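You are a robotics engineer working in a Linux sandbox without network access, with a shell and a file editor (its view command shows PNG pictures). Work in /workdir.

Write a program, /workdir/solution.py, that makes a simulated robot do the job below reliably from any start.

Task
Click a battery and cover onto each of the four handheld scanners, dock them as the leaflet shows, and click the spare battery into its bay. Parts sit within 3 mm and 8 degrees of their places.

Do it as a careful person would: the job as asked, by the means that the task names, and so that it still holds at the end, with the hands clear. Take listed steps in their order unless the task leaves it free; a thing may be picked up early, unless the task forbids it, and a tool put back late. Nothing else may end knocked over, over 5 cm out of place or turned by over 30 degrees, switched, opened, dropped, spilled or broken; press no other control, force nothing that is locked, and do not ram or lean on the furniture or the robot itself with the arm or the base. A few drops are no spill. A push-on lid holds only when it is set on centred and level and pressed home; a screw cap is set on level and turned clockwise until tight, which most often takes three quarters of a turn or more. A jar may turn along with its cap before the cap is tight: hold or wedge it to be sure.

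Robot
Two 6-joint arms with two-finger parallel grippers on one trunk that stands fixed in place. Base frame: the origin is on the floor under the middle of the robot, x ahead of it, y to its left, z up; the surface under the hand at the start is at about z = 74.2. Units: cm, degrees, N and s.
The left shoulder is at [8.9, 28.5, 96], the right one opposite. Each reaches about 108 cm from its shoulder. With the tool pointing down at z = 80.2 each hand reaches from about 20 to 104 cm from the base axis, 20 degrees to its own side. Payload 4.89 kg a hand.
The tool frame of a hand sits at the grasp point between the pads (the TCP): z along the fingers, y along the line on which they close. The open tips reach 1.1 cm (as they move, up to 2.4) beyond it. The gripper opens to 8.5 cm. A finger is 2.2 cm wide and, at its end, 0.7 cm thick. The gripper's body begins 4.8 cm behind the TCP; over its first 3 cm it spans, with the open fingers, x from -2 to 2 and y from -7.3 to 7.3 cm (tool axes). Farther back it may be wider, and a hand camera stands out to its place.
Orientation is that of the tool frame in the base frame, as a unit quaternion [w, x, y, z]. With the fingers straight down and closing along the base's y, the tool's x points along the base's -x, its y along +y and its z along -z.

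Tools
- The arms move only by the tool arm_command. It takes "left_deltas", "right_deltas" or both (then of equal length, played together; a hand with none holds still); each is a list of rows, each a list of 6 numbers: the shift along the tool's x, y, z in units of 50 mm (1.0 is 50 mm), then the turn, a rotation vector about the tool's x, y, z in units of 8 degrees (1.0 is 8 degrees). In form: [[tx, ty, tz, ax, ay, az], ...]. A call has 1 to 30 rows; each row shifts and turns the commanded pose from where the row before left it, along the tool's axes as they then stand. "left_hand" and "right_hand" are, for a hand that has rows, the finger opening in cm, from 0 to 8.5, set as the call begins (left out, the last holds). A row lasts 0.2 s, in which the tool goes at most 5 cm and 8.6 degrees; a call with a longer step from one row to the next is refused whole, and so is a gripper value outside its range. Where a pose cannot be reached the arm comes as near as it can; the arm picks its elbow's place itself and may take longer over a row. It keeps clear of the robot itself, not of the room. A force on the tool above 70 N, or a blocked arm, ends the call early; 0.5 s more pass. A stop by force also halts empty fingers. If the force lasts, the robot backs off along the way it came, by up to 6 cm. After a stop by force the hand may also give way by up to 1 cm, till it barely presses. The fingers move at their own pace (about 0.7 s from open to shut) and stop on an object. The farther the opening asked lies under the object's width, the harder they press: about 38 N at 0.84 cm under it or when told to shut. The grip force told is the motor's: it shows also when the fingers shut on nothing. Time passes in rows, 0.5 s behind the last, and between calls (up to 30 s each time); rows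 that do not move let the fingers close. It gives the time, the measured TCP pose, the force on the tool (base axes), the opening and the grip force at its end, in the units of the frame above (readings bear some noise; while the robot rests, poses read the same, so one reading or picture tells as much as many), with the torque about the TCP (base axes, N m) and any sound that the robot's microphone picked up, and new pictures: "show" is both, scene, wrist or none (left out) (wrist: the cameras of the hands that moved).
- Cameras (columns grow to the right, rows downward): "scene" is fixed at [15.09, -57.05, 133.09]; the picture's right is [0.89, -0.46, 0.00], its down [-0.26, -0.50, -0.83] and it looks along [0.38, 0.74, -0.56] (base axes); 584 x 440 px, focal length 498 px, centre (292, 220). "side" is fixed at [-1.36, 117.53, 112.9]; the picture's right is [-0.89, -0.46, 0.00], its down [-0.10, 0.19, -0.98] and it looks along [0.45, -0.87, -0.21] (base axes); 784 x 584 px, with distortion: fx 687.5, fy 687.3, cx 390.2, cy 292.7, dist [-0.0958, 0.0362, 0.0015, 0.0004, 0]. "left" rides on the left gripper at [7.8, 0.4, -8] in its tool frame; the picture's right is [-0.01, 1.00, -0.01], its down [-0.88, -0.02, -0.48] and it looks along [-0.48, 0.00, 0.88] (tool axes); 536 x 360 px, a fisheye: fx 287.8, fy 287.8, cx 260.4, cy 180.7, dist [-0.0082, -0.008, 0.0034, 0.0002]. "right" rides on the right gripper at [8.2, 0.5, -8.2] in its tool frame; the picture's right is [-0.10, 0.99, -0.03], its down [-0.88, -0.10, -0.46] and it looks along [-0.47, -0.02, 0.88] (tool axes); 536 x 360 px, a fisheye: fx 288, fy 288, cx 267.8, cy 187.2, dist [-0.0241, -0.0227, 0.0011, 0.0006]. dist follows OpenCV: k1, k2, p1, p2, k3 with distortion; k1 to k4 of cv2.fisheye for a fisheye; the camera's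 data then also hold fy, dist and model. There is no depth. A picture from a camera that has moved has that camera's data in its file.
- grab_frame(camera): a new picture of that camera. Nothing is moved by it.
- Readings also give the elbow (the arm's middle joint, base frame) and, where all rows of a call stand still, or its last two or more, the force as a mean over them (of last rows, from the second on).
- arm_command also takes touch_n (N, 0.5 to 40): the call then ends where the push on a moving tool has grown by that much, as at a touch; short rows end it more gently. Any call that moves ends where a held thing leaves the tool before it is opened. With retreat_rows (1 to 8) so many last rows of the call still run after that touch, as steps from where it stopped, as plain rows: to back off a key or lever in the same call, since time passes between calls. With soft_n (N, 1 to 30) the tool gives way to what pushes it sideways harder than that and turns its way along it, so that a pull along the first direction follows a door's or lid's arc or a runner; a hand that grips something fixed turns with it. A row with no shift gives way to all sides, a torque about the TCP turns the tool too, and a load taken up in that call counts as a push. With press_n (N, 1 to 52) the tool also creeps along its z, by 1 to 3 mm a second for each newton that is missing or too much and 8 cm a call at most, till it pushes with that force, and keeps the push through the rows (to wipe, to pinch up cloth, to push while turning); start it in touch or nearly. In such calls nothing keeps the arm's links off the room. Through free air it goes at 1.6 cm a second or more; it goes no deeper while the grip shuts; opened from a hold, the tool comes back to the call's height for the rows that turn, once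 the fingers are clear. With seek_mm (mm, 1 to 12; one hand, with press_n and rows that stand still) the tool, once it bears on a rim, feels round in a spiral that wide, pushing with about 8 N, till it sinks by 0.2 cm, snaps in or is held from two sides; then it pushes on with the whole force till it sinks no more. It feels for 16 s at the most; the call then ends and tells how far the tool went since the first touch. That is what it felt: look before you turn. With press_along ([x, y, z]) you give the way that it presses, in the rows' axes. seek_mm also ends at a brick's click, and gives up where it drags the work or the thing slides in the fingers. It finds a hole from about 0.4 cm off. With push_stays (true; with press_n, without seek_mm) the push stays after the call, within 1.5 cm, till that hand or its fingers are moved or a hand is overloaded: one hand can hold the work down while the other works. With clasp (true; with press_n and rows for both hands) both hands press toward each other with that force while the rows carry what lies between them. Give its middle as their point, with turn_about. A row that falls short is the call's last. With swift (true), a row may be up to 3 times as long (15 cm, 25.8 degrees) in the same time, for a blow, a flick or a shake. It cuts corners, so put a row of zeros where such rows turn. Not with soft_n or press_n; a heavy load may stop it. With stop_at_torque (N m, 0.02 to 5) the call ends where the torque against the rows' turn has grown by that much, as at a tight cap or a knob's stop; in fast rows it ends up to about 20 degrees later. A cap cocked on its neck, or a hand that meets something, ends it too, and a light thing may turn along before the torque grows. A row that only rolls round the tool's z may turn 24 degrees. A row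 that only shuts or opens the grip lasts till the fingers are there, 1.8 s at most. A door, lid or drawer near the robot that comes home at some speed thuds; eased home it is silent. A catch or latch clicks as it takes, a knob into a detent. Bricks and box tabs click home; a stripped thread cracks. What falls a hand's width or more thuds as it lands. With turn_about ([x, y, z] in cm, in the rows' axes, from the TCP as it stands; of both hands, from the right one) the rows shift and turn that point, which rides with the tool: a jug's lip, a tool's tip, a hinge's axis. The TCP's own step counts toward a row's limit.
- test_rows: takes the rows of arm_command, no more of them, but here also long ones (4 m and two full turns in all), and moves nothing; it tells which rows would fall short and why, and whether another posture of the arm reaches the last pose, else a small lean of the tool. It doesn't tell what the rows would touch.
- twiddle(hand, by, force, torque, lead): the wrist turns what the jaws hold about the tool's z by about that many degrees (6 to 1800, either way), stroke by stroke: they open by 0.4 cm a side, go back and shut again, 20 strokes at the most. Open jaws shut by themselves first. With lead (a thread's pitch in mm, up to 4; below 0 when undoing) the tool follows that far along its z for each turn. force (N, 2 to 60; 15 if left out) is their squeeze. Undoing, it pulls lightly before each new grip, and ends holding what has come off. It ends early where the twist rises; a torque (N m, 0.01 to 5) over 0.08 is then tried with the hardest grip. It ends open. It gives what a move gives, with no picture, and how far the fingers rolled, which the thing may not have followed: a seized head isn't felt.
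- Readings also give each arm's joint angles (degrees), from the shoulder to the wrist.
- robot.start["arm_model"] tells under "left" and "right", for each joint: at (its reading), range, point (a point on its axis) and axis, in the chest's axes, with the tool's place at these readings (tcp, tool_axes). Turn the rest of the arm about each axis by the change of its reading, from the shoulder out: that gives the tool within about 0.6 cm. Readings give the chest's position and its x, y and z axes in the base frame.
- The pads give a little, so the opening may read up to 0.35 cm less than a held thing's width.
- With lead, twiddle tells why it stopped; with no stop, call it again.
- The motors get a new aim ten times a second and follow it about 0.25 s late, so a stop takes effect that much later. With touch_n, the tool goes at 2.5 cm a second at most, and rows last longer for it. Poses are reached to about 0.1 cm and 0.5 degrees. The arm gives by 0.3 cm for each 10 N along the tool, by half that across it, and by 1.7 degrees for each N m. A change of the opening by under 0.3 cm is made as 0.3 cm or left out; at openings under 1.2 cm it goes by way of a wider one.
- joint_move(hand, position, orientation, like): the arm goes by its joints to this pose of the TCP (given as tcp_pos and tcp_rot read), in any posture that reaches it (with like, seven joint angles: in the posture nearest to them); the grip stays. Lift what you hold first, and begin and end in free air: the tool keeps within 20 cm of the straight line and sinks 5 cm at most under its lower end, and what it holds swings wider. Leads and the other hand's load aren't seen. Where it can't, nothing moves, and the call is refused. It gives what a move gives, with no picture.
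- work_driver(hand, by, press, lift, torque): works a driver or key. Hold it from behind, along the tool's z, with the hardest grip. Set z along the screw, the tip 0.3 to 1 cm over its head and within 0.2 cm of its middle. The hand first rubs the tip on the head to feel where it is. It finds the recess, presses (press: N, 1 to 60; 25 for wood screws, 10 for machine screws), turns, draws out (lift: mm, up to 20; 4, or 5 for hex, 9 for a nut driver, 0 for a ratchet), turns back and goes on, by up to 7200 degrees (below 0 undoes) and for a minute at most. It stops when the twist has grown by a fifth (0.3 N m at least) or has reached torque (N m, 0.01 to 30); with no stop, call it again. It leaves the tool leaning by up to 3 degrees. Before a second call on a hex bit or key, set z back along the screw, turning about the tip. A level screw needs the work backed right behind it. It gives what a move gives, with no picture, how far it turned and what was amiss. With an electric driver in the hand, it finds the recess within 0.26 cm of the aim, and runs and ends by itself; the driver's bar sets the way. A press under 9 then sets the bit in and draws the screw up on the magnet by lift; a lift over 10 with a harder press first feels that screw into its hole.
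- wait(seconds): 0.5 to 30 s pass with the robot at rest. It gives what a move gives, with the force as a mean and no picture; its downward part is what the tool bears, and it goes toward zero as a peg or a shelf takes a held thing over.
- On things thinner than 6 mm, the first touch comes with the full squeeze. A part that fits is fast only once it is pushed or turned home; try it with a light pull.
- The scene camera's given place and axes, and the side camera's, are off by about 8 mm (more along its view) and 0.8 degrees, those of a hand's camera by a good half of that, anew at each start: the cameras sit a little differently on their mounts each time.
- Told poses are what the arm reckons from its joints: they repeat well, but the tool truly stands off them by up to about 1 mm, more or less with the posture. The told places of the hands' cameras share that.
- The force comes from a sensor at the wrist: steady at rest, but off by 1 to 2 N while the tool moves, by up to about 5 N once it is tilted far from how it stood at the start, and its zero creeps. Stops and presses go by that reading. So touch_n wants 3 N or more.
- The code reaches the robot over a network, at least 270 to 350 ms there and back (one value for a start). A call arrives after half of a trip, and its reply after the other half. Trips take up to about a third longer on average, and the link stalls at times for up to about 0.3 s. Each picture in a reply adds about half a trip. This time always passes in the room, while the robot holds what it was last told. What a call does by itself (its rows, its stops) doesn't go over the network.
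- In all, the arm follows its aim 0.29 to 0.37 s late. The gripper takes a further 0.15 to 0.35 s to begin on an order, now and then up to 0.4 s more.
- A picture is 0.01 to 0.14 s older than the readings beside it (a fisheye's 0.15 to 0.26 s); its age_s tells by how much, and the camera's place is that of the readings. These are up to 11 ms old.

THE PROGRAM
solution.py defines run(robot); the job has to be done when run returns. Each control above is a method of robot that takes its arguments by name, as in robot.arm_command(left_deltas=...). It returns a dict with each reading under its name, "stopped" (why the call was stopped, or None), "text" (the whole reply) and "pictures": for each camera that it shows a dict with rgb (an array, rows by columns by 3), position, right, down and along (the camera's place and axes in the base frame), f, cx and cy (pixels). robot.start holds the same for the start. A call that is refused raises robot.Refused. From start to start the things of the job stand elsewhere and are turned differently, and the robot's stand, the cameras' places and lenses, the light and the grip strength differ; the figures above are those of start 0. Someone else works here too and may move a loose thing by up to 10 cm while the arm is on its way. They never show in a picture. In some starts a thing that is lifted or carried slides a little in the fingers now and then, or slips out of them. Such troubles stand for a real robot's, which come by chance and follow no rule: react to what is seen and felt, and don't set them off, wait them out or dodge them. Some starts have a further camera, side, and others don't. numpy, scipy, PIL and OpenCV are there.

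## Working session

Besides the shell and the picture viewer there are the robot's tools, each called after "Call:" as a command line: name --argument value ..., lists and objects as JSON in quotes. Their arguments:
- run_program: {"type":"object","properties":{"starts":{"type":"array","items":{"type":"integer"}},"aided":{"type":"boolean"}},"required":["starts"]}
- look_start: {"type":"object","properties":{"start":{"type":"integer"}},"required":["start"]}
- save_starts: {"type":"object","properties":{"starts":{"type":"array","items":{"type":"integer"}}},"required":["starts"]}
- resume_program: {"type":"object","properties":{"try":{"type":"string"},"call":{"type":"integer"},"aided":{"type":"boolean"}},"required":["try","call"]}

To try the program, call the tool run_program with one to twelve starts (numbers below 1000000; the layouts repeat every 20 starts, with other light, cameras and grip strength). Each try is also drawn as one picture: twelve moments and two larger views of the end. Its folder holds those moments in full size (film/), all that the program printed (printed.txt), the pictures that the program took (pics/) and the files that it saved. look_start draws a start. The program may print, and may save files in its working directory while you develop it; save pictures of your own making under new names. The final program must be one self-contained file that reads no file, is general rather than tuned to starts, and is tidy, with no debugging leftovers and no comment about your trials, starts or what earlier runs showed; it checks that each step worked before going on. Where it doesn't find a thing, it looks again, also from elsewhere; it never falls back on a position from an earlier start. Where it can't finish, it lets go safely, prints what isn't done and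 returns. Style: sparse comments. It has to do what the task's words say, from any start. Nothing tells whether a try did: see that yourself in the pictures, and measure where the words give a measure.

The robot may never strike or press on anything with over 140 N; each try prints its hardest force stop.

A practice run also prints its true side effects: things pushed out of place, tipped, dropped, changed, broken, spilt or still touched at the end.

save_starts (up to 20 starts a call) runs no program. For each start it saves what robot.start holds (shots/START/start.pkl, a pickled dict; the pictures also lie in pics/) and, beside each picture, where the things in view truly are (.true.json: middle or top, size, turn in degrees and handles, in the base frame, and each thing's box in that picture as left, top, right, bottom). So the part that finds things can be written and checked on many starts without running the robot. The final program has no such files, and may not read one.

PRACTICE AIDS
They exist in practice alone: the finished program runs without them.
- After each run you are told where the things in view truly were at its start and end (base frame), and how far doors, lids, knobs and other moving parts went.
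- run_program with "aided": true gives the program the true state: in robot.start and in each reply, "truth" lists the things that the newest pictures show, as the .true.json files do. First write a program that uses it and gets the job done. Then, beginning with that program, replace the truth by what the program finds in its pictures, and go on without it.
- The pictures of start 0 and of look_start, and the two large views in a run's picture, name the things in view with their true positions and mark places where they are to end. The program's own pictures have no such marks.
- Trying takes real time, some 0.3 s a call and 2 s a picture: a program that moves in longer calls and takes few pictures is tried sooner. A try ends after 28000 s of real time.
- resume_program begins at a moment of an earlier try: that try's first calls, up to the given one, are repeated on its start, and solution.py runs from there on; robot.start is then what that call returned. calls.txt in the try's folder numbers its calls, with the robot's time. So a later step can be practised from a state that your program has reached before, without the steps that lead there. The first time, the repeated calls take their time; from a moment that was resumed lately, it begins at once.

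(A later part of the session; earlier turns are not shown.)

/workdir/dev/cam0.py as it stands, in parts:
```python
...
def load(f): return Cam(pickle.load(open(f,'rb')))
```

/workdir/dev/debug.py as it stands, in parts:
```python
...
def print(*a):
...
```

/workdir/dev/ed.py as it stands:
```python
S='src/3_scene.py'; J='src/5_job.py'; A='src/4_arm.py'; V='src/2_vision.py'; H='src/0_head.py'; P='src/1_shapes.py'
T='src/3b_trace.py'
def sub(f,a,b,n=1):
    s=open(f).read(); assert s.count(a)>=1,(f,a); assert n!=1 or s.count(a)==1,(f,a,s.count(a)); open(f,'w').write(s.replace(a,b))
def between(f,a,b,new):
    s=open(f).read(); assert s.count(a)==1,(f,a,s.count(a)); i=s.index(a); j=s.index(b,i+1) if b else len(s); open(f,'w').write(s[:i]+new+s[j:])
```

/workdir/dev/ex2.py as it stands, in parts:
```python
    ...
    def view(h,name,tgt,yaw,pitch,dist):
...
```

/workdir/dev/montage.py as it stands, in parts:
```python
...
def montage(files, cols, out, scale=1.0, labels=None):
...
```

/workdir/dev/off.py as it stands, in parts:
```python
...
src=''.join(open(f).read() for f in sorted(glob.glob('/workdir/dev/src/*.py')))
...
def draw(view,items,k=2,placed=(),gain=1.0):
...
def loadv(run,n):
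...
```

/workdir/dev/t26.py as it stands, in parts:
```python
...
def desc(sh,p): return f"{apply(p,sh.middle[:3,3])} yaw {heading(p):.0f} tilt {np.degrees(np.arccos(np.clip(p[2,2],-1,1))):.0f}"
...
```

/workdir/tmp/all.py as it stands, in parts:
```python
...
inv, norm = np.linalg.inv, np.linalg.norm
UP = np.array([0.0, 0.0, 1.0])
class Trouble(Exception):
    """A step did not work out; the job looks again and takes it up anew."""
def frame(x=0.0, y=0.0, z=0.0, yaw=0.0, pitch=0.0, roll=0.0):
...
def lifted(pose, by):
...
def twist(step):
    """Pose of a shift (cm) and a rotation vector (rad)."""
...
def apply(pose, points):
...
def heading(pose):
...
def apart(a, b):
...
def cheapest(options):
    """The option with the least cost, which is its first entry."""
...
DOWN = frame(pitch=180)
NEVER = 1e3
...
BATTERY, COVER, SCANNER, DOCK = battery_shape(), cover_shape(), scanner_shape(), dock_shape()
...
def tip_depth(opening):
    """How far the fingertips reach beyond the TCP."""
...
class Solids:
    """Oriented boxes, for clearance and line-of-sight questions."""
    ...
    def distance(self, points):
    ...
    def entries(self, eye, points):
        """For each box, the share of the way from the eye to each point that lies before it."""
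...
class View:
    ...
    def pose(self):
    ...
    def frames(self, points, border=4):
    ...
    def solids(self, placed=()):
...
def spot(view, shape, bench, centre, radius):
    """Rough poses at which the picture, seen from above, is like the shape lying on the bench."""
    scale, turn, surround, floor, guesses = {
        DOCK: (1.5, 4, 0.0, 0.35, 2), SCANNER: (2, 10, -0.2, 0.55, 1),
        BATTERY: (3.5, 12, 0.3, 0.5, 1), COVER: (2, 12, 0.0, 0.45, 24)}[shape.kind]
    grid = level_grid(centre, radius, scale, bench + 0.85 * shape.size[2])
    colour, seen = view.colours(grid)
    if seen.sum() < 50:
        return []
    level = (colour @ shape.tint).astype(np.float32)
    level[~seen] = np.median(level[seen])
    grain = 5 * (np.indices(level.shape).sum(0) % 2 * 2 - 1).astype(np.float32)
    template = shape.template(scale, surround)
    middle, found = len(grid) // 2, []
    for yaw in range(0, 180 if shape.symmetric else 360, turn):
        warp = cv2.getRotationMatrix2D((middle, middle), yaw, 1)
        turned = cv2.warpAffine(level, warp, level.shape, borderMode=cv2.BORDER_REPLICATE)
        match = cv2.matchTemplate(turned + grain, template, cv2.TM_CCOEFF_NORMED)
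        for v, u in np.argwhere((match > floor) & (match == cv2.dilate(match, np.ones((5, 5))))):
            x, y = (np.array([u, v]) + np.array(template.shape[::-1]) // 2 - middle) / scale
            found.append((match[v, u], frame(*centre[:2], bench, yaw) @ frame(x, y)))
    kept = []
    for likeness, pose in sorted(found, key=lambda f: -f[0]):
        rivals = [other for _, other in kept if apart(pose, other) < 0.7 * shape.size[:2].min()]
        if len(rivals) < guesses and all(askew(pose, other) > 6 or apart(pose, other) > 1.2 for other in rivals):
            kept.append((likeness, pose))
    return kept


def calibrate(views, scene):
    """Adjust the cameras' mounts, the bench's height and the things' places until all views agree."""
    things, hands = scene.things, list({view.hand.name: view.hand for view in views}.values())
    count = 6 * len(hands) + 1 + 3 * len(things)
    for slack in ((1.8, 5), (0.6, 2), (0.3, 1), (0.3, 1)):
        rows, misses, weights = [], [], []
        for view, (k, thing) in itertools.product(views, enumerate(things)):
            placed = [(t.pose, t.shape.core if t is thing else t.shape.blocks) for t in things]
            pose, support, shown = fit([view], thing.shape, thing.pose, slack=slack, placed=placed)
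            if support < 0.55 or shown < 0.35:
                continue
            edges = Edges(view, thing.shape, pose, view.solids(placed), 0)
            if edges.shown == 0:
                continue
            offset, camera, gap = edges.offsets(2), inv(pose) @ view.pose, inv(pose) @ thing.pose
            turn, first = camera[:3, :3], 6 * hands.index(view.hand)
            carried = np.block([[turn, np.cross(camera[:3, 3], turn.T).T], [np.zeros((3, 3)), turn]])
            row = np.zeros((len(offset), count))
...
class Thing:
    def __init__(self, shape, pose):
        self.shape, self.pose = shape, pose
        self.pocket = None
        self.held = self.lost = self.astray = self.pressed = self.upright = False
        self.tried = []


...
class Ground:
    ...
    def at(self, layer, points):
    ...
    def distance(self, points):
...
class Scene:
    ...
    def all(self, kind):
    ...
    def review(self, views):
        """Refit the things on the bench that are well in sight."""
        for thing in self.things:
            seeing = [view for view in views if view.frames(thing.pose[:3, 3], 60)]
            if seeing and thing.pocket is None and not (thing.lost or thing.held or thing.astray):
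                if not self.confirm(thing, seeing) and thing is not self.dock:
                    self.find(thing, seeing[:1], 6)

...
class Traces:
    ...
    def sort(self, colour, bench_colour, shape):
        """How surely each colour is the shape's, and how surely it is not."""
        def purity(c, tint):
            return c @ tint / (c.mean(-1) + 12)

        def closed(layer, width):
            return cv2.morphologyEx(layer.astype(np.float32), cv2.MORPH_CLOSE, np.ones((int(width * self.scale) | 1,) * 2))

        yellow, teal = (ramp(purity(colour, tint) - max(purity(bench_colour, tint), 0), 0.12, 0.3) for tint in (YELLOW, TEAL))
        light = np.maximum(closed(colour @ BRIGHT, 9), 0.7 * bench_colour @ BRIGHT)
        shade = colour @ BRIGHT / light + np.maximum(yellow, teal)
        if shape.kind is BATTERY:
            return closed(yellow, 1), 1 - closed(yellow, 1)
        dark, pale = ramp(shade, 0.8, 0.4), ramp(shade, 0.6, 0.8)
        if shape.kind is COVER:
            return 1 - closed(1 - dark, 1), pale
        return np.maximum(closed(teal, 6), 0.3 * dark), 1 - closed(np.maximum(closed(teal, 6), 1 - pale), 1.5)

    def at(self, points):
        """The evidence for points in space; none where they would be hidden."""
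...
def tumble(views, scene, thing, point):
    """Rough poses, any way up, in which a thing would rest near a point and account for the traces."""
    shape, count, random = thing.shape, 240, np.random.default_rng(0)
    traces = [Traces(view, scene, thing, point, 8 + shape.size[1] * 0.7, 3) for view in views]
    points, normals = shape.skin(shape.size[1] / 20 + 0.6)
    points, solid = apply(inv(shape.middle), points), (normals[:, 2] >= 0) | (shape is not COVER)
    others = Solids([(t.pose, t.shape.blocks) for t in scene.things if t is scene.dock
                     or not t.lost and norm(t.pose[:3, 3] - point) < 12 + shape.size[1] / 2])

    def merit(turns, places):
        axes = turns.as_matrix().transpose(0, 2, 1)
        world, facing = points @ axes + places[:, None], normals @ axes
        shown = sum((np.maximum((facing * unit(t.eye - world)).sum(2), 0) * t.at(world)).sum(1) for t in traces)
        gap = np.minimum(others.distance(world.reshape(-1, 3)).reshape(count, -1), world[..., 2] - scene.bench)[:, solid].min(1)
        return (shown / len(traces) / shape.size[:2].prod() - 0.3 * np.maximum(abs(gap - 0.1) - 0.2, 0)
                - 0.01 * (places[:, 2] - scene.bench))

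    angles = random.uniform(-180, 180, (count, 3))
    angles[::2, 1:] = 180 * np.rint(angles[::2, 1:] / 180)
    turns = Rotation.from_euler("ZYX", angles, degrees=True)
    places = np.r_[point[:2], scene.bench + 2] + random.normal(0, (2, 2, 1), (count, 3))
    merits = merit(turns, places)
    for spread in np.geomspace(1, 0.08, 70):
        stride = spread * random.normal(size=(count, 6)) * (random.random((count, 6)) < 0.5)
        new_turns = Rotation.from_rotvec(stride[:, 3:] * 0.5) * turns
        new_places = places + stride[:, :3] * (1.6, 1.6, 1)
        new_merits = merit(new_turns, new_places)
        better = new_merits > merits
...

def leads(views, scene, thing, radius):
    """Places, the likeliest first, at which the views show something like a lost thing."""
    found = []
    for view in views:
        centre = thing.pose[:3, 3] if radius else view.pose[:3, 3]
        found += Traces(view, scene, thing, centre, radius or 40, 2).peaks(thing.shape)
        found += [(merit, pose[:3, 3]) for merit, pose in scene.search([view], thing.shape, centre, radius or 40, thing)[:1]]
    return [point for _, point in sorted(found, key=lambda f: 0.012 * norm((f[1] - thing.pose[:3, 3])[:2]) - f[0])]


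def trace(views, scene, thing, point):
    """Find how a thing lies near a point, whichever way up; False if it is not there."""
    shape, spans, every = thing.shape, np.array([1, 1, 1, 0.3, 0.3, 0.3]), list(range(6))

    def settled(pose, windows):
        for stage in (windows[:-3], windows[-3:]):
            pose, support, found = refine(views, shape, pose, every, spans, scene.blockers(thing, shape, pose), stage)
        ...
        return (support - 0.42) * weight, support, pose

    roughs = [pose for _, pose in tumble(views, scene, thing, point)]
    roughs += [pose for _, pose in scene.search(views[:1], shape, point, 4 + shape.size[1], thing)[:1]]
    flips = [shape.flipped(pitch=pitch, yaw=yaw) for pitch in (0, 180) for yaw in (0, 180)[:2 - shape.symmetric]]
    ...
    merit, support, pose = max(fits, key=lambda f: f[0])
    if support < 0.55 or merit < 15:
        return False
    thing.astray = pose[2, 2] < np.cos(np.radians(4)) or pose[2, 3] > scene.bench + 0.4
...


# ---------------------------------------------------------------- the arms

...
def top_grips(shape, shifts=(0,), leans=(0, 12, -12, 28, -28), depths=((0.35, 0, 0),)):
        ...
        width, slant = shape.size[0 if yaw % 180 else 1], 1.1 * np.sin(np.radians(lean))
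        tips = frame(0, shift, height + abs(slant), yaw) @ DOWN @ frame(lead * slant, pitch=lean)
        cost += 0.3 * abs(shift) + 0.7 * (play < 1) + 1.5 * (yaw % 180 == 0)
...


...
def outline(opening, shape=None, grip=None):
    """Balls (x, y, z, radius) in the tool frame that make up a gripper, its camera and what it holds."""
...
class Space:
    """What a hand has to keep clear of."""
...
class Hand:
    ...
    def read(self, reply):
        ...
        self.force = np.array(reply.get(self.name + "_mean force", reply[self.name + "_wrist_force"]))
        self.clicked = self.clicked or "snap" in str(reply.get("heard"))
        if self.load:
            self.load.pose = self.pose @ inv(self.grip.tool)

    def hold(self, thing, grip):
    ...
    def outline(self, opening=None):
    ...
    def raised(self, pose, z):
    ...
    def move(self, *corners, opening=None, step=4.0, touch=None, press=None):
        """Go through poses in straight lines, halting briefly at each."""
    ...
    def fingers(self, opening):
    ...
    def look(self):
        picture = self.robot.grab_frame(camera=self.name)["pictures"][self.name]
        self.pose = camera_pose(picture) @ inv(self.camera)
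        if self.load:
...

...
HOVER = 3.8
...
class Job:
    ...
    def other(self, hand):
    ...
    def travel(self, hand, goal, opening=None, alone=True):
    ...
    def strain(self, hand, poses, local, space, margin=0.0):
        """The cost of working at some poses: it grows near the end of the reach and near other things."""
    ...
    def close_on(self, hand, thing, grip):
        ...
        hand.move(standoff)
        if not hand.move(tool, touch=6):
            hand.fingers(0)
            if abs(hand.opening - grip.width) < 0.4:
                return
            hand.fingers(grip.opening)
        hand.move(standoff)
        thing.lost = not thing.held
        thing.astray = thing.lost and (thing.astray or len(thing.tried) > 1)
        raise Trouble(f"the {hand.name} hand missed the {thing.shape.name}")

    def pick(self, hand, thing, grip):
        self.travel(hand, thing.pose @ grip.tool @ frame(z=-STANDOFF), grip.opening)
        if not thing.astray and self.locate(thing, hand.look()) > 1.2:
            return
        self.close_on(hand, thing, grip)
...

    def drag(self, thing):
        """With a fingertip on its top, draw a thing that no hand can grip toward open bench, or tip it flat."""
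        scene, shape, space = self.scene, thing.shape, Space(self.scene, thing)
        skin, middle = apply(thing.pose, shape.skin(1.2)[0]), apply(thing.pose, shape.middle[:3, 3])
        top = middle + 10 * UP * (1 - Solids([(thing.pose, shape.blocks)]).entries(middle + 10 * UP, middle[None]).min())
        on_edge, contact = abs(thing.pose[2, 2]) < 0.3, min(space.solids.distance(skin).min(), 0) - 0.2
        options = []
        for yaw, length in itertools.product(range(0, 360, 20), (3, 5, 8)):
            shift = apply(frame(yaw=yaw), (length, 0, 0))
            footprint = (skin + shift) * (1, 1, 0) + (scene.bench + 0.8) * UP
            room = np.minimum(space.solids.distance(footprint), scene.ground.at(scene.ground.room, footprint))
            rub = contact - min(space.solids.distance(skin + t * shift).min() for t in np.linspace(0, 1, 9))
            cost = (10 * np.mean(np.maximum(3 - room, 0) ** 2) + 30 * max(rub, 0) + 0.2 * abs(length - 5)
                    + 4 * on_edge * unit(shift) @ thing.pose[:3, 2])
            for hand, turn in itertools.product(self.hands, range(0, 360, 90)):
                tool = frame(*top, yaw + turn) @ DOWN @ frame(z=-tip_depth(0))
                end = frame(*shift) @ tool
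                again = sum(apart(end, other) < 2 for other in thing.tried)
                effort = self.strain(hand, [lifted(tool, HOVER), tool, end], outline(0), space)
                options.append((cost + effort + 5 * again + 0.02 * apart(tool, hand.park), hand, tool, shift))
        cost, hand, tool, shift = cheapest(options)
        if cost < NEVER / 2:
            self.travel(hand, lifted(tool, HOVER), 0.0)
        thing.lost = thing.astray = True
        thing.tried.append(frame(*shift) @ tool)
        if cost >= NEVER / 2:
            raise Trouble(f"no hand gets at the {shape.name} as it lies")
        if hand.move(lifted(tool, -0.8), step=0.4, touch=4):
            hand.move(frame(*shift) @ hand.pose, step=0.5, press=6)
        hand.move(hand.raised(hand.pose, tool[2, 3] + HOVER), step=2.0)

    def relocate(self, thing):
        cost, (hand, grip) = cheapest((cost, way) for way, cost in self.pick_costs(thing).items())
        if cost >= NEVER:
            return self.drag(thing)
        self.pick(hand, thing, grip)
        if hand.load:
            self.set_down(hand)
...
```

```bash
cd /workdir/dev && python3 - <<'E'
from ed import *
sub(A,'''        self.clicked = self.clicked or "snap" in str(reply.get("heard"))
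        if self.load:
            self.load.pose = self.pose @ inv(self.grip.tool)
''','''        self.listen(reply)
        if self.load:
            self.load.pose = self.pose @ inv(self.grip.tool)

    def listen(self, reply):
        """A part snaps as it latches, and pops if it comes loose again."""
        sounds = str(reply.get("heard"))
        if "snap" in sounds or "pop" in sounds:
            self.clicked = sounds.rfind("snap") > sounds.rfind("pop")
''')
sub(A,'''        picture = self.robot.grab_frame(camera=self.name)["pictures"][self.name]
''','''        reply = self.robot.grab_frame(camera=self.name)
        picture = reply["pictures"][self.name]
        self.listen(reply)
''')
sub(A,'''        tips = frame(0, shift, height + abs(slant), yaw)''','''        if shape is BATTERY and yaw % 180 == 0:
            height = max(height, 0.6)  # the bay's corner walls stand under the fingertips
        tips = frame(0, shift, height + abs(slant), yaw)''')
E
grep -B4 -A3 "DROP COVERED" ../runs/026_start247/log.txt | cut -c1-140; grep -A14 "DROP COVERED" ../runs/026_start245/log.txt | grep -v FIND| cut -c1-140; grep -A3 "drag\|retrieve COVERED" ../runs/026_start245/log.txt | grep -v "FIND\|hunt\|inspect"| cut -c1-140 | sed -n 5,30p; python3 - <<'E'
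from off import *
v,sc=loadv('026_start247',77); print(sc.ground.front[:2,3],heading(sc.ground.front),[apply(inv(sc.ground.front),t.pose[:3,3]) for t in sc.things if t.lost])
ims=[]
for r,n in (('026_start245',59),('026_start245',60),('026_start245',74),('026_start245',75),('026_start246',112),('026_start246',154),('026_start246',175),('026_start246',209),('026_start246',219)):
    v,sc=loadv(r,n); ims.append(draw(v,[],1,gain=1.4))
montage(ims,3,'../tmp/m1.png',1,['']*9)
E
```

```text
      #353 touch_n=4.0 z=89.11 F=[-0.3, -0.3, -1.2] op=5.61 heard=None 
[935s #355] pick left COVERED(60.8,5.7,-72) grip(w5.6,p1.8,lean0,c0.0)
    v76 confirm COVERED(60.7,5.8,-72) True sup 0.95 shown 0.95 err [ 0.01  0.05 -0.04] yaw -0.2 tilt 0
[948s #361] pass_on left 3
    DROP COVERED(64.2,-0.0,-165) z 86.6
      #363 touch_n=None z=88.36 F=[1.0, -2.1, 1.3] op=8.51 heard=thud None
dropped on purpose
[955s #363] hunt COVERED(64.2,-0.0,-165)
    DROP COVERED(66.3,-18.6,23) z 86.6
dropped on purpose
[600s #233] hunt COVERED(66.3,-18.6,23)
[600s #233] inspect . 32.0 0
    v58 search COVERED []
[608s #236] circle . 25.35
[608s #236] inspect . 25.35
    v62 search COVERED []
    v62 search COVERED []
    TRACE v59-62 at 65.7,-18.6 True COVERED(64.0,-23.4,170) z 1.6 tilt 28 err [-0.04 -0.01 -0.08] yaw -0.2 tilt 28
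[628s #244] retrieve COVERED(64.0,-23.4,170)
[628s #244] drag COVERED(64.0,-23.4,170)
      #246 touch_n=4.0 z=81.37 F=[0.5, 0.5, 1.4] op=0.0 heard=None 
[647s #248] hunt COVERED(64.0,-23.4,170)
[670s #258] retrieve COVERED(65.0,-20.6,167)
[670s #258] drag COVERED(65.0,-20.6,167)
      #261 touch_n=4.0 z=81.1 F=[1.2, 0.3, 1.4] op=0.0 heard=None 
--
[719s #273] retrieve COVERED(64.3,-23.3,168)
[719s #273] drag COVERED(64.3,-23.3,168)
      #276 touch_n=4.0 z=81.12 F=[0.3, 0.3, 1.9] op=0.0 heard=None 
--
[770s #288] retrieve COVERED(62.2,-27.7,158)
[770s #288] pick right COVERED(62.2,-27.7,158) grip(w5.6,p0.9,lean0,c4.2)
      #292 touch_n=6.0 z=77.57 F=[0.5, -0.1, 1.2] op=6.52 heard=None 
the right hand missed the scanner
--
[818s #303] retrieve COVERED(62.2,-27.7,158)
[818s #303] pick right COVERED(62.2,-27.7,158) grip(w5.6,p0.9,lean0,c4.2)
      #306 touch_n=6.0 z=77.56 F=[-0.8, 0.1, 2.8] op=6.52 heard=None 
the right hand missed the scanner
--
[858s #317] retrieve COVERED(62.2,-27.7,158)
[858s #317] pick right COVERED(62.2,-27.7,158) grip(w5.6,p0.9,lean15,c4.2)
      #321 touch_n=6.0 z=77.67 F=[-0.1, 0.0, 2.4] op=6.52 heard=None 
the right hand missed the scanner
--
[906s #332] retrieve COVERED(62.2,-27.7,158)
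[906s #332] pick right COVERED(62.2,-27.7,158) grip(w5.6,p0.9,lean15,c4.2)
      #335 touch_n=6.0 z=77.66 F=[-0.7, 0.9, 2.1] op=6.52 heard=None 
[49.36  4.32] -85.0 [array([ 5.64, 14.38, 12.63])]
```

View /workdir/tmp/m1.png

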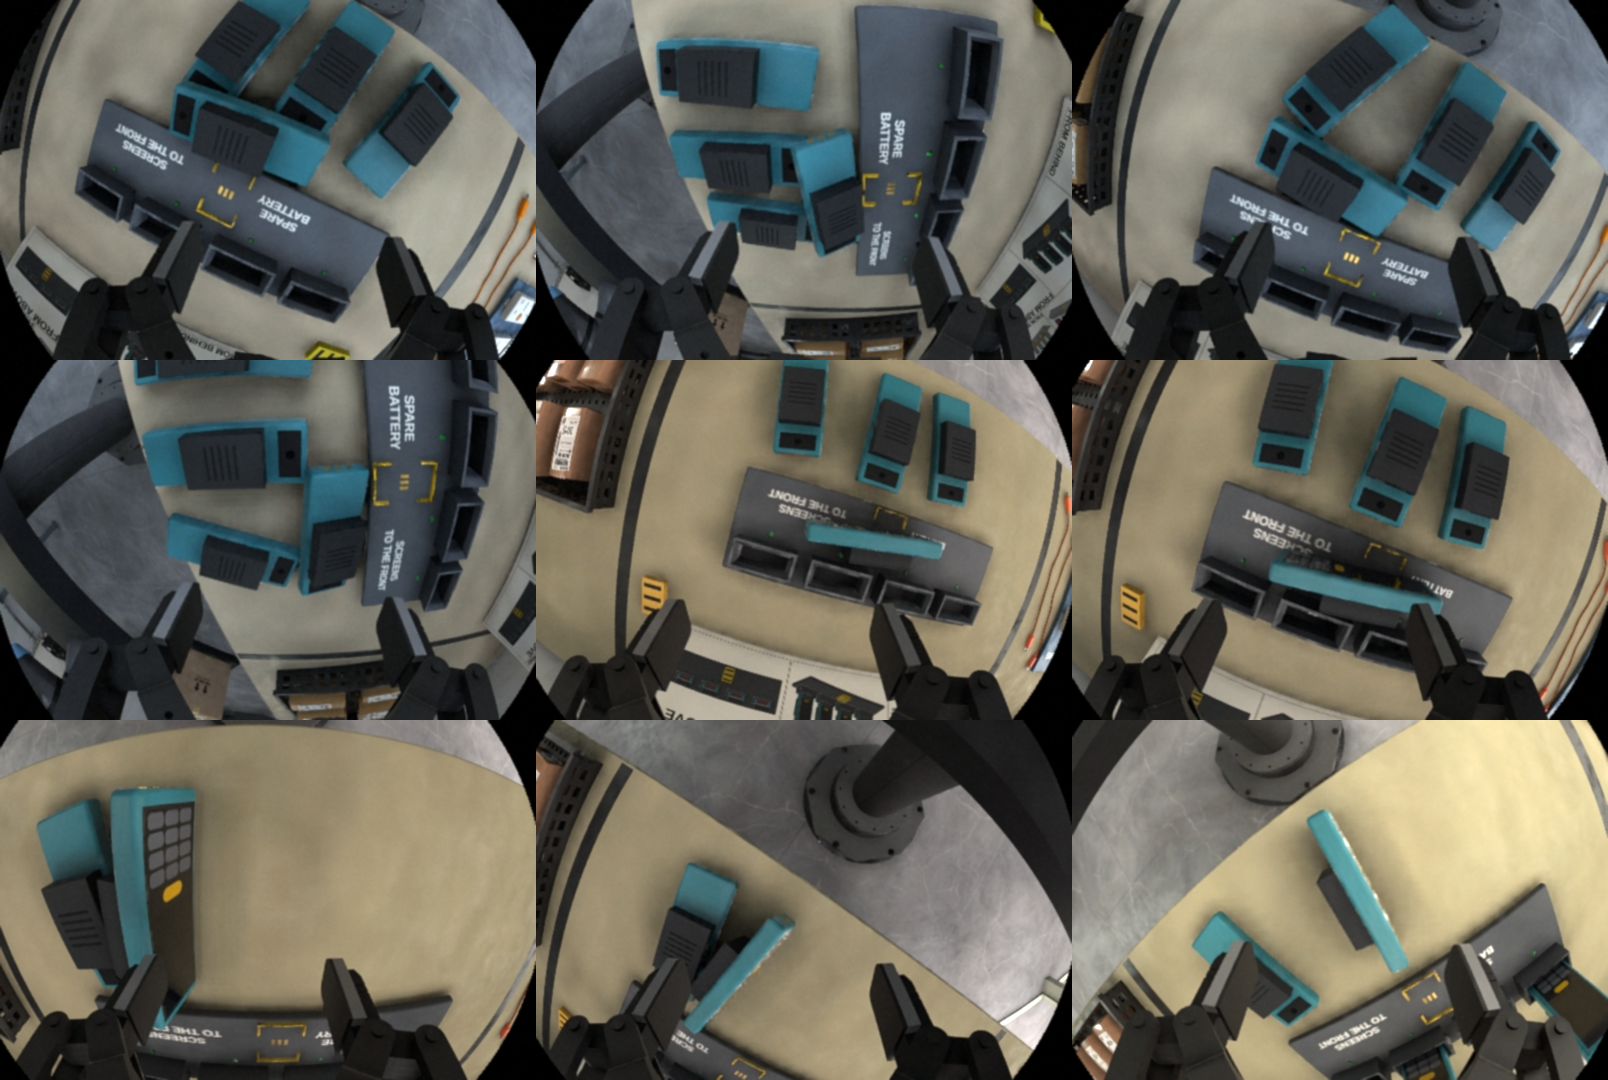

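```bash
cd /workdir/dev && grep "TRACE" ../runs/026_start246/log.txt | sed -n 14,28p | cut -c1-100;  grep "TRACE" ../runs/026_start243/log.txt | sed -n 8,13p | cut -c1-100; OMP_NUM_THREADS=1 python3 t31.py 026_start246:112:113,114,115,116 026_start246:176:177,178,179,180 026_start243:72:106,107,108,109 026_start244:216:221,222,223,224
```

```text
    TRACE v113-116 at 57.6,2.6 False COVERED(63.6,-11.3,106) z 16.3 tilt 90 err [ 3.21 -8.76 12.04] 
    TRACE v117-120 at 50.5,-8.4 False COVERED(63.6,-11.3,106) z 16.3 tilt 90 err [ 3.21 -8.76 12.04]
    TRACE v122-125 at 57.3,9.9 False COVERED(63.6,-11.3,106) z 16.3 tilt 90 err [ 3.21 -8.76 12.04] 
    TRACE v131-134 at 59.8,-2.9 False COVERED(63.6,-11.3,106) z 16.3 tilt 90 err [ 3.21 -8.76 12.04]
    TRACE v136-139 at 57.6,2.6 False COVERED(63.6,-11.3,106) z 16.3 tilt 90 err [ 3.21 -8.76 12.04] 
    TRACE v140-143 at 50.5,-8.4 False COVERED(63.6,-11.3,106) z 16.3 tilt 90 err [ 3.21 -8.76 12.04]
    TRACE v145-148 at 57.3,9.9 False COVERED(63.6,-11.3,106) z 16.3 tilt 90 err [ 3.21 -8.76 12.04] 
    TRACE v154-157 at 58.4,-6.8 True COVERED(60.3,-2.5,-158) z 4.3 tilt 91 err [ 0.01 -0.11  0.03] y
    TRACE v159-162 at 57.8,-0.1 True COVERED(58.2,-3.7,1) z 1.7 tilt 3 err [ 0.16 -0.09 -0.02] yaw 0
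    TRACE v167-170 at 50.2,5.6 True COVERED(54.3,7.6,-67) z 1.0 tilt 8 err [ 0.08 -0.01 -0.01] yaw -
    TRACE v177-180 at 43.4,-9.5 False COVERED(47.8,-2.8,-90) z 0.0 tilt 0 err [ 0.91  5.34 -1.82] ya
    TRACE v188-191 at 43.4,-9.5 False COVERED(47.8,-2.8,-90) z 0.0 tilt 0 err [ 0.91  5.34 -1.82] ya
    TRACE v199-202 at 43.4,-9.5 False COVERED(47.8,-2.8,-90) z 0.0 tilt 0 err [ 0.91  5.34 -1.82] ya
    TRACE v209-212 at 37.6,-8.7 True COVERED(47.1,-7.0,86) z 3.2 tilt 103 err [0.08 0.05 0.07] yaw -
    TRACE v214-217 at 47.4,-3.7 True COVERED(46.3,-3.0,-79) z 2.8 tilt 89 err [0.03 0.03 0.02] yaw -
    TRACE v73-76 at 75.7,7.4 False COVER(75.8,7.4,-58) z 8.3 tilt 52 err [-1.2  -0.64  4.99] yaw 15.
    TRACE v78-81 at 60.8,28.6 False COVER(75.8,7.4,-58) z 8.3 tilt 52 err [-1.2  -0.64  4.99] yaw 15
    TRACE v83-85 at 91.8,-12.3 False COVER(75.8,7.4,-58) z 8.3 tilt 52 err [-1.2  -0.64  4.99] yaw 1
    TRACE v91-94 at 75.7,7.5 False COVER(75.8,7.4,-58) z 8.3 tilt 52 err [-1.2  -0.64  4.99] yaw 15.
    TRACE v96-99 at 60.8,28.6 False COVER(75.8,7.4,-58) z 8.3 tilt 52 err [-1.2  -0.64  4.99] yaw 15
    TRACE v106-109 at 75.7,7.4 True COVER(76.7,8.1,107) z 3.2 tilt 26 err [-0.06  0.04  0.03] yaw 0.
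026_start246:112:113,114,115,116 drop [ 63.55 -11.26] leads [[57.6, 2.6], [50.5, -8.4], [57.6, 9.9]]
     0.38 [59.4  -1.55 76.89] yaw -152 tilt 10
     0.38 [60.43 -1.23 76.18] yaw -169 tilt 8
     0.38 [59.83 -1.98 77.06] yaw -166 tilt 23
   False [ 64.46 -11.01  89.34] yaw 106 tilt 90 truth [61.4, -2.2, 77.3] -172.0 90 7.4s
026_start246:176:177,178,179,180 drop [47.81 -2.76] leads [[43.4, -9.5]]
     0.38 [46.78 -9.01 75.78] yaw 98 tilt 23
     0.37 [47.36 -9.61 74.76] yaw 91 tilt 17
     0.37 [46.84 -9.58 75.38] yaw 84 tilt 9
   False [47.81 -2.76 74.02] yaw -90 tilt 0 truth [46.9, -8.1, 76.0] 86.0 104 6.1s
026_start243:72:106,107,108,109 drop [75.83  7.43] leads [[75.7, 7.4]]
     0.18 [75.42  7.92 75.86] yaw -157 tilt 6
     0.16 [75.52  7.8  75.95] yaw 10 tilt 10
     0.16 [76.05  6.91 75.48] yaw 39 tilt 0
   True [76.35  7.95 77.32] yaw 107 tilt 26 truth [76.4, 7.9, 77.3] -73.0 26 2.9s
026_start244:216:221,222,223,224 drop [ 47.05 -25.43] leads [[60.3, -21.2], [62.3, -40.4], [59.9, -10.1], [59.4, -46.7]]
     0.01 [ 69.27 -24.2   79.05] yaw 157 tilt 76
     0.01 [ 70.92 -27.93  79.52] yaw -4 tilt 114
     0.01 [ 71.2  -25.21  79.21] yaw 110 tilt 37
   False [ 47.05 -25.43  75.33] yaw 80 tilt 0 truth [64.1, -37.5, 75.5] -31.0 0 3.9s
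```

View /workdir/tmp/m1.png

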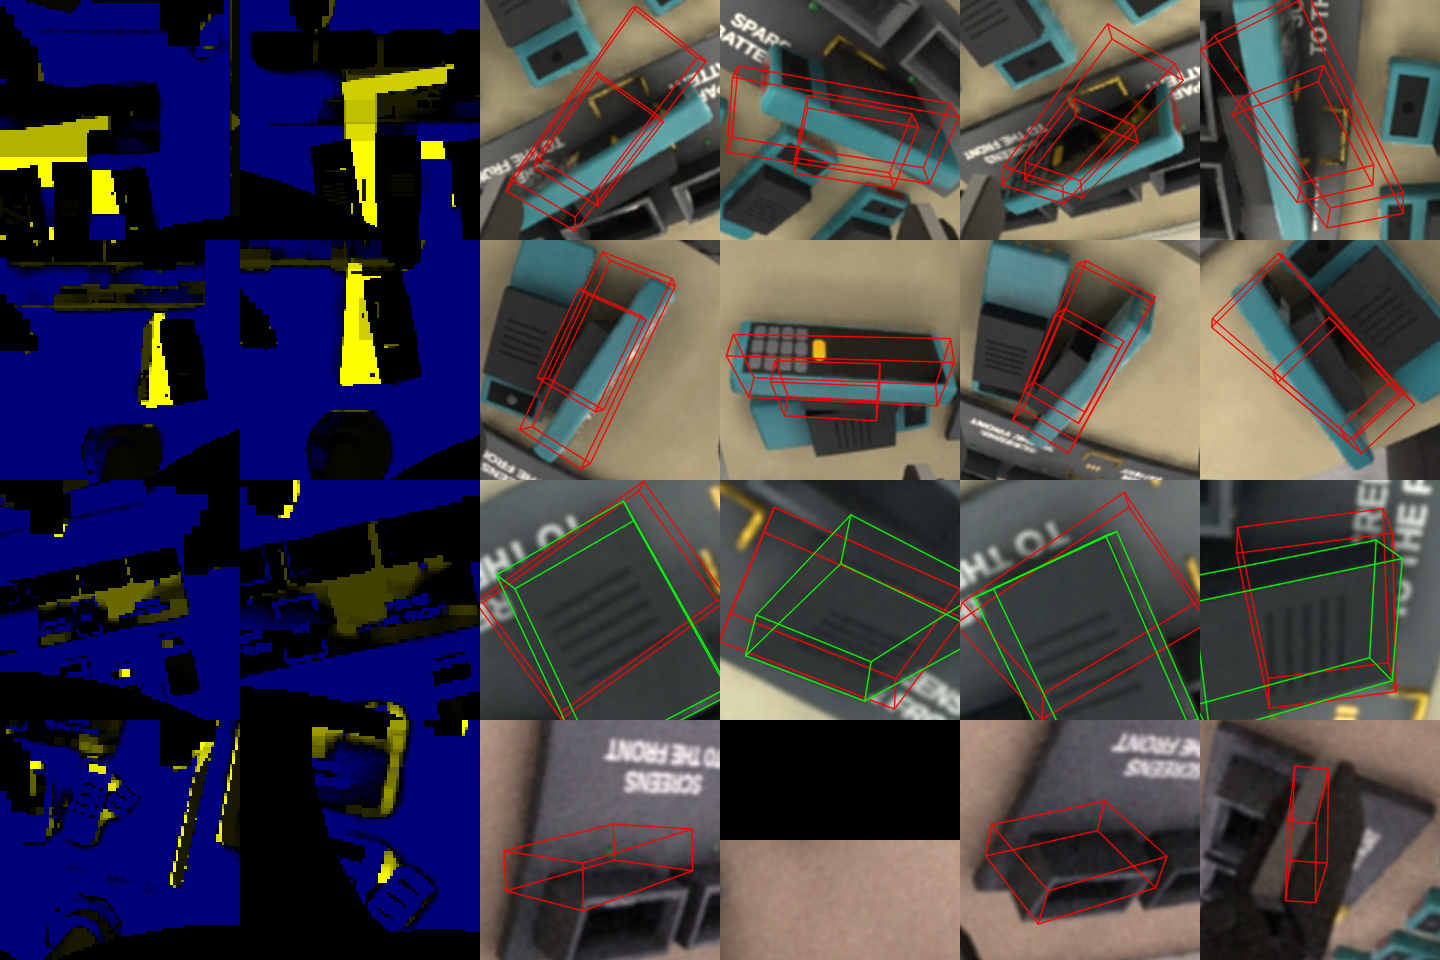

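```bash
cd /workdir/dev && python3 - <<'E'
from ed import *
sub(T,"        return np.maximum(closed(teal, 6), 0.3 * dark), 1 - closed(np.maximum(closed(teal, 6), 1 - pale), 1.5)\n",
"        return np.maximum(teal, 0.4 * dark), 1 - closed(np.maximum(teal, 1 - pale), 1.5)\n")
sub(T,"    angles[::2, 1:] = 180 * np.rint(angles[::2, 1:] / 180)\n","    angles[count // 3:, 1:] = np.rint(angles[count // 3:, 1:] / 90) * (90, 0)\n")
sub(T,"np.random.default_rng(0)","np.random.default_rng()")
between(T,"    kept = []\n    for k in np.argsort(-merits)","def leads","""    kept = {True: [], False: []}
    for k in np.argsort(-merits)[:count // 2]:
        pose = twist(np.r_[places[k], turns[k].as_rotvec()])
        alike = kept[abs(pose[2, 2]) > 0.6]
        if all(apart(pose, other) > 1 or abs(np.diag(pose.T[:3, :3] @ other[:3, :3])).min() < 0.95 for other in alike):
            alike.append(pose)
    return [pose @ inv(shape.middle) for pose in kept[True][:5] + kept[False][:3]]


""")
sub(T,"    roughs = [pose for _, pose in tumble(views, scene, thing, point)]\n","    roughs = tumble(views, scene, thing, point)\n")
E
cat > t35.py <<'E'
from t26 import *
# replay all traces of runs
ok=bad=0
for d in sorted(glob.glob('../runs/'+sys.argv[1])):
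    r=d[8:]; nf=0
    for l in open(d+'/log.txt'):
        m=re.match(r'\s+TRACE v(\d+)-(\d+) at (\S+),(\S+) (\w+) (\w+)\(([-\d.]+),([-\d.]+),\S+ z (\S+) tilt (\d+)',l)
        if not m or (len(sys.argv)>2 and m[6]!=sys.argv[2]): continue
        nf=nf+1 if m[5]=='False' else 0
        if nf>7: continue
        L=[loadv(r,n) for n in range(int(m[1]),int(m[2])+1)]; V=[v for v,s in L]; sc=L[0][1]; th=next(t for t in sc.things if t.lost)
        for t,s in zip(sc.things,V[0].d.get('astray',[])): t.astray=s
        sc.review(V); res=trace(V,sc,th,np.array([float(m[3]),float(m[4]),sc.bench+1]))
        same=res==(m[5]=='True') and (not res or norm(th.pose[:3,3]-(float(m[7]),float(m[8]),float(m[9])+sc.bench))<.4)
        ok+=same; bad+=not same
        if not same or not res: print(r,m[1],m[5],m[6],m[7],m[8],m[9],m[10],'->',res,res and desc(th.shape,th.pose),flush=True)
print(ok,bad)
E
export OMP_NUM_THREADS=1; (python3 t35.py '026_start246' COVERED > ../tmp/a.txt 2>&1 &  python3 t35.py '026_start2[45][0235]' COVERED > ../tmp/b.txt 2>&1; wait); cat ../tmp/a.txt ../tmp/b.txt
```

```text
026_start246 113 False COVERED 63.6 -11.3 16.3 90 -> True [61.25 -2.28 77.39] yaw 1 tilt 89
026_start246 117 False COVERED 63.6 -11.3 16.3 90 -> False False
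026_start246 122 False COVERED 63.6 -11.3 16.3 90 -> False False
026_start246 131 False COVERED 63.6 -11.3 16.3 90 -> True [61.24 -2.32 77.33] yaw -157 tilt 90
026_start246 136 False COVERED 63.6 -11.3 16.3 90 -> True [61.24 -2.28 77.41] yaw -5 tilt 89
026_start246 140 False COVERED 63.6 -11.3 16.3 90 -> False False
026_start246 145 False COVERED 63.6 -11.3 16.3 90 -> False False
026_start246 177 False COVERED 47.8 -2.8 0.0 0 -> True [47.01 -7.9  76.06] yaw 85 tilt 103
026_start246 188 False COVERED 47.8 -2.8 0.0 0 -> True [47.03 -7.9  76.08] yaw 85 tilt 103
026_start246 199 False COVERED 47.8 -2.8 0.0 0 -> True [47.02 -7.9  76.07] yaw 86 tilt 103
026_start246 269 False COVERED 57.6 38.5 2.9 90 -> True [60.44 40.81 75.94] yaw -125 tilt 89
026_start246 273 False COVERED 57.6 38.5 2.9 90 -> False False
026_start246 279 False COVERED 57.6 38.5 2.9 90 -> False False
026_start246 287 False COVERED 57.6 38.5 2.9 90 -> True [60.5  40.81 75.98] yaw 52 tilt 91
21 8
21 0
```

```bash
cd /workdir/dev && python3 - <<'E'
from ed import *
between(J,"    def drag(self, thing):","    def relocate",'''    def drag(self, thing):
        """Work a thing that no hand can grip toward open bench: a fingertip draws it by its top, or tips it flat."""
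        scene, shape, space = self.scene, thing.shape, Space(self.scene, thing)
        skin, middle = apply(thing.pose, shape.skin(1.2)[0]), apply(thing.pose, shape.middle[:3, 3])
        top = middle + 10 * UP * (1 - Solids([(thing.pose, shape.blocks)]).entries(middle + 10 * UP, middle[None]).min())
        on_edge, contact = abs(thing.pose[2, 2]) < 0.4, min(space.solids.distance(skin).min(), 0) - 0.2
        options = []
        for yaw, length in itertools.product(range(0, 360, 20), (3, 5, 8)):
            way = frame(yaw=yaw)[:3, 0]
            footprint = (skin + length * way) * (1, 1, 0) + (scene.bench + 0.8) * UP
            room = np.minimum(space.solids.distance(footprint), scene.ground.at(scene.ground.room, footprint))
            rub = contact - min(space.solids.distance(skin + t * way).min() for t in range(length + 1))
            cost = (10 * np.mean(np.maximum(3 - room, 0) ** 2) + 30 * max(rub, 0) + 0.2 * abs(length - 5)
                    + on_edge * (6 * way @ thing.pose[:3, 2] + length))
            start = top - on_edge * ((((middle - skin) @ way).max() + 1.8) * way + 0.7 * UP)
            for hand, turn in itertools.product(self.hands, range(0, 360, 90)):
                tool = frame(*start, yaw + turn) @ DOWN @ frame(z=-tip_depth(0))
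                end = frame(*(top - start + length * way)[:2]) @ tool
                effort = self.strain(hand, [lifted(tool, HOVER), tool, end], outline(0), space)
                again = sum(apart(end, other) < 2 for other in thing.tried)
                if effort < NEVER:
                    options.append((cost + effort + 5 * again + 0.02 * apart(tool, hand.park), hand, tool, end))
        thing.misses = 0
        if not options:
            thing.lost = thing.astray = True
            raise Trouble(f"no hand gets at the {shape.name} as it lies")
        _, hand, tool, end = cheapest(options)
        self.travel(hand, lifted(tool, HOVER), 0.0)
        thing.lost = thing.astray = True
        thing.tried += [tool, end]
        if on_edge and not hand.move(tool, touch=4):
            hand.move(end, touch=10)
        elif not on_edge and hand.move(lifted(tool, -0.8), step=0.4, touch=4):
            hand.move(end @ inv(tool) @ hand.pose, step=0.5, press=6)
        hand.move(hand.raised(hand.pose, tool[2, 3] + HOVER), step=2.0)

''')
sub(J,"""        if not hand.move(tool, touch=6):
            hand.fingers(0)
            if abs(hand.opening - grip.width) < 0.4:
                return
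""","""        if not hand.move(tool, touch=6) or (thing.astray and apart(hand.pose, tool) < 0.6):
            hand.fingers(0)
            if abs(hand.opening - grip.width) < 0.4:
                thing.misses = 0
                return
""")
sub(J,"""        thing.astray = thing.lost and (thing.astray or len(thing.tried) > 1)
""","""        thing.misses += 1
        thing.astray = thing.lost and (thing.astray or thing.misses > 1)
""")
sub(J,"""    def pick(self, hand, thing, grip):
""","""    def pick(self, hand, thing, grip):
        if thing.misses > 2:
            return self.drag(thing)
""")
sub(S,"        self.tried = []\n","        self.tried, self.misses = [], 0\n")
E
cat > t36.py <<'E'
from t26 import *
import off,inspect
s=src[src.index('def trace('):src.index('# ---------------------------------------------------------------- the arms')].replace("    if support < 0.55","    print(f'{shape.name} sup {support:.2f} merit {merit:.0f} tilt {np.degrees(np.arccos(np.clip(pose[2,2],-1,1))):.0f} room {scene.ground.at(scene.ground.room,pose[:3,3]):.1f}',end=' ')\n    if support < 0.55")
exec(s)
for d in sorted(glob.glob('../runs/'+sys.argv[1])):
    r=d[8:]; nf=0
    for l in open(d+'/log.txt'):
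        m=re.match(r'\s+TRACE v(\d+)-(\d+) at (\S+),(\S+) (\w+) (\w+)\(([-\d.]+),([-\d.]+),\S+ z (\S+) tilt (\d+)',l)
        if not m or m[6] not in sys.argv[2:] or m[10]=='0' and m[5]=='True': continue
        nf=nf+1 if m[5]=='False' else 0
        if nf>10: continue
        L=[loadv(r,n) for n in range(int(m[1]),int(m[2])+1)]; V=[v for v,s in L]; sc=L[0][1]; th=next(t for t in sc.things if t.lost)
        for t,s in zip(sc.things,V[0].d.get('astray',[])): t.astray=s
        res=trace(V,sc,th,np.array([float(m[3]),float(m[4]),sc.bench+1])); print(r[-3:],m[1],len(V),m[5],flush=True)
E
export OMP_NUM_THREADS=1; (python3 t36.py '026_start244' COVER BATTERY > ../tmp/a.txt 2>&1 &  python3 t36.py '026_start2[45][023567]' COVER BATTERY > ../tmp/b.txt 2>&1; wait); cat ../tmp/a.txt ../tmp/b.txt | sort -k3 -n | awk '$3<0.87' | tail -38
```

```text
cover sup 0.26 merit -0 tilt 12 room 17.0 244 148 4 False
cover sup 0.31 merit -18 tilt 176 room 7.1 244 226 4 False
cover sup 0.32 merit -17 tilt 92 room 7.6 244 290 4 False
cover sup 0.33 merit -0 tilt 33 room 12.1 244 125 4 False
cover sup 0.33 merit -14 tilt 124 room 6.7 244 279 4 False
cover sup 0.33 merit -14 tilt 93 room 7.6 244 241 4 False
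cover sup 0.33 merit -16 tilt 85 room 8.1 244 260 4 False
cover sup 0.35 merit -10 tilt 93 room 7.6 244 275 4 False
cover sup 0.35 merit -11 tilt 125 room 6.3 244 264 4 False
cover sup 0.36 merit -13 tilt 93 room 7.2 244 245 4 False
cover sup 0.37 merit -8 tilt 128 room 3.8 244 255 4 False
cover sup 0.38 merit -5 tilt 137 room 19.0 243 91 4 False
cover sup 0.39 merit -4 tilt 124 room 6.5 244 230 4 False
cover sup 0.39 merit -7 tilt 100 room -1.2 244 129 4 False
cover sup 0.40 merit -2 tilt 91 room -2.7 244 143 4 False
cover sup 0.41 merit -2 tilt 76 room -1.3 244 120 4 False
cover sup 0.42 merit -0 tilt 98 room -1.2 244 102 4 False
cover sup 0.43 merit 2 tilt 80 room 0.8 244 221 4 True
cover sup 0.46 merit 3 tilt 29 room 14.3 243 78 4 False
cover sup 0.49 merit 6 tilt 155 room 9.4 243 83 3 False
cover sup 0.52 merit 15 tilt 76 room 6.9 244 112 4 False
cover sup 0.52 merit 6 tilt 24 room 19.7 244 107 4 False
cover sup 0.54 merit 0 tilt 21 room 20.3 244 134 4 False
cover sup 0.56 merit 23 tilt 139 room 16.2 246 92 4 True
cover sup 0.58 merit 25 tilt 127 room 15.2 250 66 4 True
cover sup 0.60 merit 9 tilt 97 room 21.3 243 96 4 False
cover sup 0.65 merit 37 tilt 155 room 18.7 244 84 4 True
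cover sup 0.71 merit 106 tilt 26 room 15.3 243 106 4 True
cover sup 0.71 merit 45 tilt 162 room 20.6 243 45 4 True
cover sup 0.73 merit 111 tilt 26 room 15.3 243 73 4 False
battery sup 0.78 merit 59 tilt 90 room 14.2 246 29 4 True
cover sup 0.79 merit 58 tilt 166 room 21.9 243 118 4 True
cover sup 0.80 merit 59 tilt 167 room 14.8 246 76 4 True
battery sup 0.81 merit 35 tilt 154 room 3.3 244 38 3 True
battery sup 0.85 merit 71 tilt 91 room 6.2 246 47 4 True
cover sup 0.86 merit 71 tilt 90 room 8.4 246 68 4 True
```

```bash
cd /workdir/dev && python3 - <<'E'
from ed import *
sub(T,"    if support < 0.55 or merit < 15:\n","    by_clutter = scene.ground.at(scene.ground.room, pose[:3, 3]) < 1.5\n    if support < (0.7 if by_clutter else 0.55) or merit < 15:\n")
sub(S,"if view.frames(thing.pose[:3, 3], 60)]","if view.frames(thing.pose[:3, 3], 60) and apart(view.pose, thing.pose) < 38]")
E
cat r23.sh; cat t23.py; grep -c "\] overview" ../runs/02[046]*/log.txt | grep -v ":1$"; for d in ../runs/02[046]*; do awk '/pick/{exit} /overview/{o++} /inspect/{i++} END{printf "%s:%d/%d ", substr(FILENAME,18,3), o,i}' $d/log.txt; done
```

```text
export OMP_NUM_THREADS=1 OPENBLAS_NUM_THREADS=1; python3 t23.py 0 $* > ../tmp/o1 2>&1 & python3 t23.py 1 $* > ../tmp/o2 2>&1; wait; sort -n ../tmp/o1 ../tmp/o2
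python3 -c "
import pickle;from montage import montage
L=sorted(pickle.load(open('../tmp/g0','rb'))+pickle.load(open('../tmp/g1','rb')),key=lambda x:x[0])
montage([i for s,i in L],8,'../tmp/m1.png',0.8,[str(s) for s,i in L])"
from sets import *
from t20 import gmap
ims=[]; LF=pickle.load(open('../tmp/leaf.pkl','rb'))
W=[int(a) for a in sys.argv[2:]]
for i,(s,ov,cl,T,bench) in enumerate(sets(W)):
    if i%2!=int(sys.argv[1]): continue
    t0=time.time(); sc=Scene()
    for sh in (SCANNER,BATTERY): sc.discover(ov,sh)
    calibrate(ov+cl,sc)
    q=[p for sh,p in T if sh is DOCK][0]
    C=sc.search(ov+cl,DOCK); good=lambda p:apart(p,q)<2.5 and abs(yaw_err(p,q,DOCK))<5
    m=[max([m for m,p in C if good(p)==k],default=0) for k in (True,False)]
    if C: sc.things.append(Thing(DOCK,C[0][1]))
    calibrate(ov+cl,sc); sup=fit(cl,DOCK,sc.dock.pose,slack=(0.7,5),placed=sc.blockers(sc.dock,DOCK,sc.dock.pose))[1] if C else 0
    pickle.dump(({v.hand.name:v.hand.mount_error for v in ov},sc.bench,[(t.shape.name,t.pose) for t in sc.things]),open(f'../tmp/cal_{s}.pkl','wb'))
    sc.ground=g=Ground(ov,sc)
    bad=[(t.shape.name,t.pose[:2,3].round(0)) for t in sc.things if min(apart(t.pose,p) for sh,p in T if sh is t.shape)>0.6]
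    C=[]; tc=[p for sh,p in T if sh is COVER]
    cm=sorted(max([m for m,p in C if apart(p,q)<2],default=0) for q in tc); fm=max([m for m,p in C if all(apart(p,q)>3 for q in tc)],default=0)
    print(s,len(sc.things),f'dz {sc.bench-bench:+.2f} dock {m[0]:.2f}/{m[1]:.2f} sup {sup:.2f} leaf {(inv(LF.get(s%20,g.leaflet))@g.leaflet)[:2,3].round(1)} {heading(g.leaflet)-heading(LF.get(s%20,g.leaflet)):.0f} front {heading(g.front):.0f}',bad or '',f'{time.time()-t0:.0f}s',flush=True)
    ims.append((s,gmap(sc)))
pickle.dump(ims,open(f'../tmp/g{sys.argv[1]}','wb'))
../runs/020_start213/log.txt:6
../runs/020_start216/log.txt:4
../runs/020_start217/log.txt:2
../runs/020_start218/log.txt:24
../runs/020_start219/log.txt:5
../runs/020_start220/log.txt:2
../runs/024_start218/log.txt:2
../runs/024_start228/log.txt:5
../runs/026_start243/log.txt:3
../runs/026_start244/log.txt:14
../runs/026_start246/log.txt:7
../runs/026_start247/log.txt:14
203:1/2 211:1/3 212:1/2 213:6/27 214:1/3 215:1/1 216:1/0 217:1/1 218:24/32 219:5/8 220:2/4 221:1/1 218:2/4 222:1/0 223:1/2 224:1/1 225:1/1 226:1/3 227:1/0 228:5/15 229:1/3 230:1/2 231:1/3 233:1/4 240:1/3 242:1/1 243:1/1 244:2/3 245:1/1 246:1/3 247:1/0 250:1/2 
```

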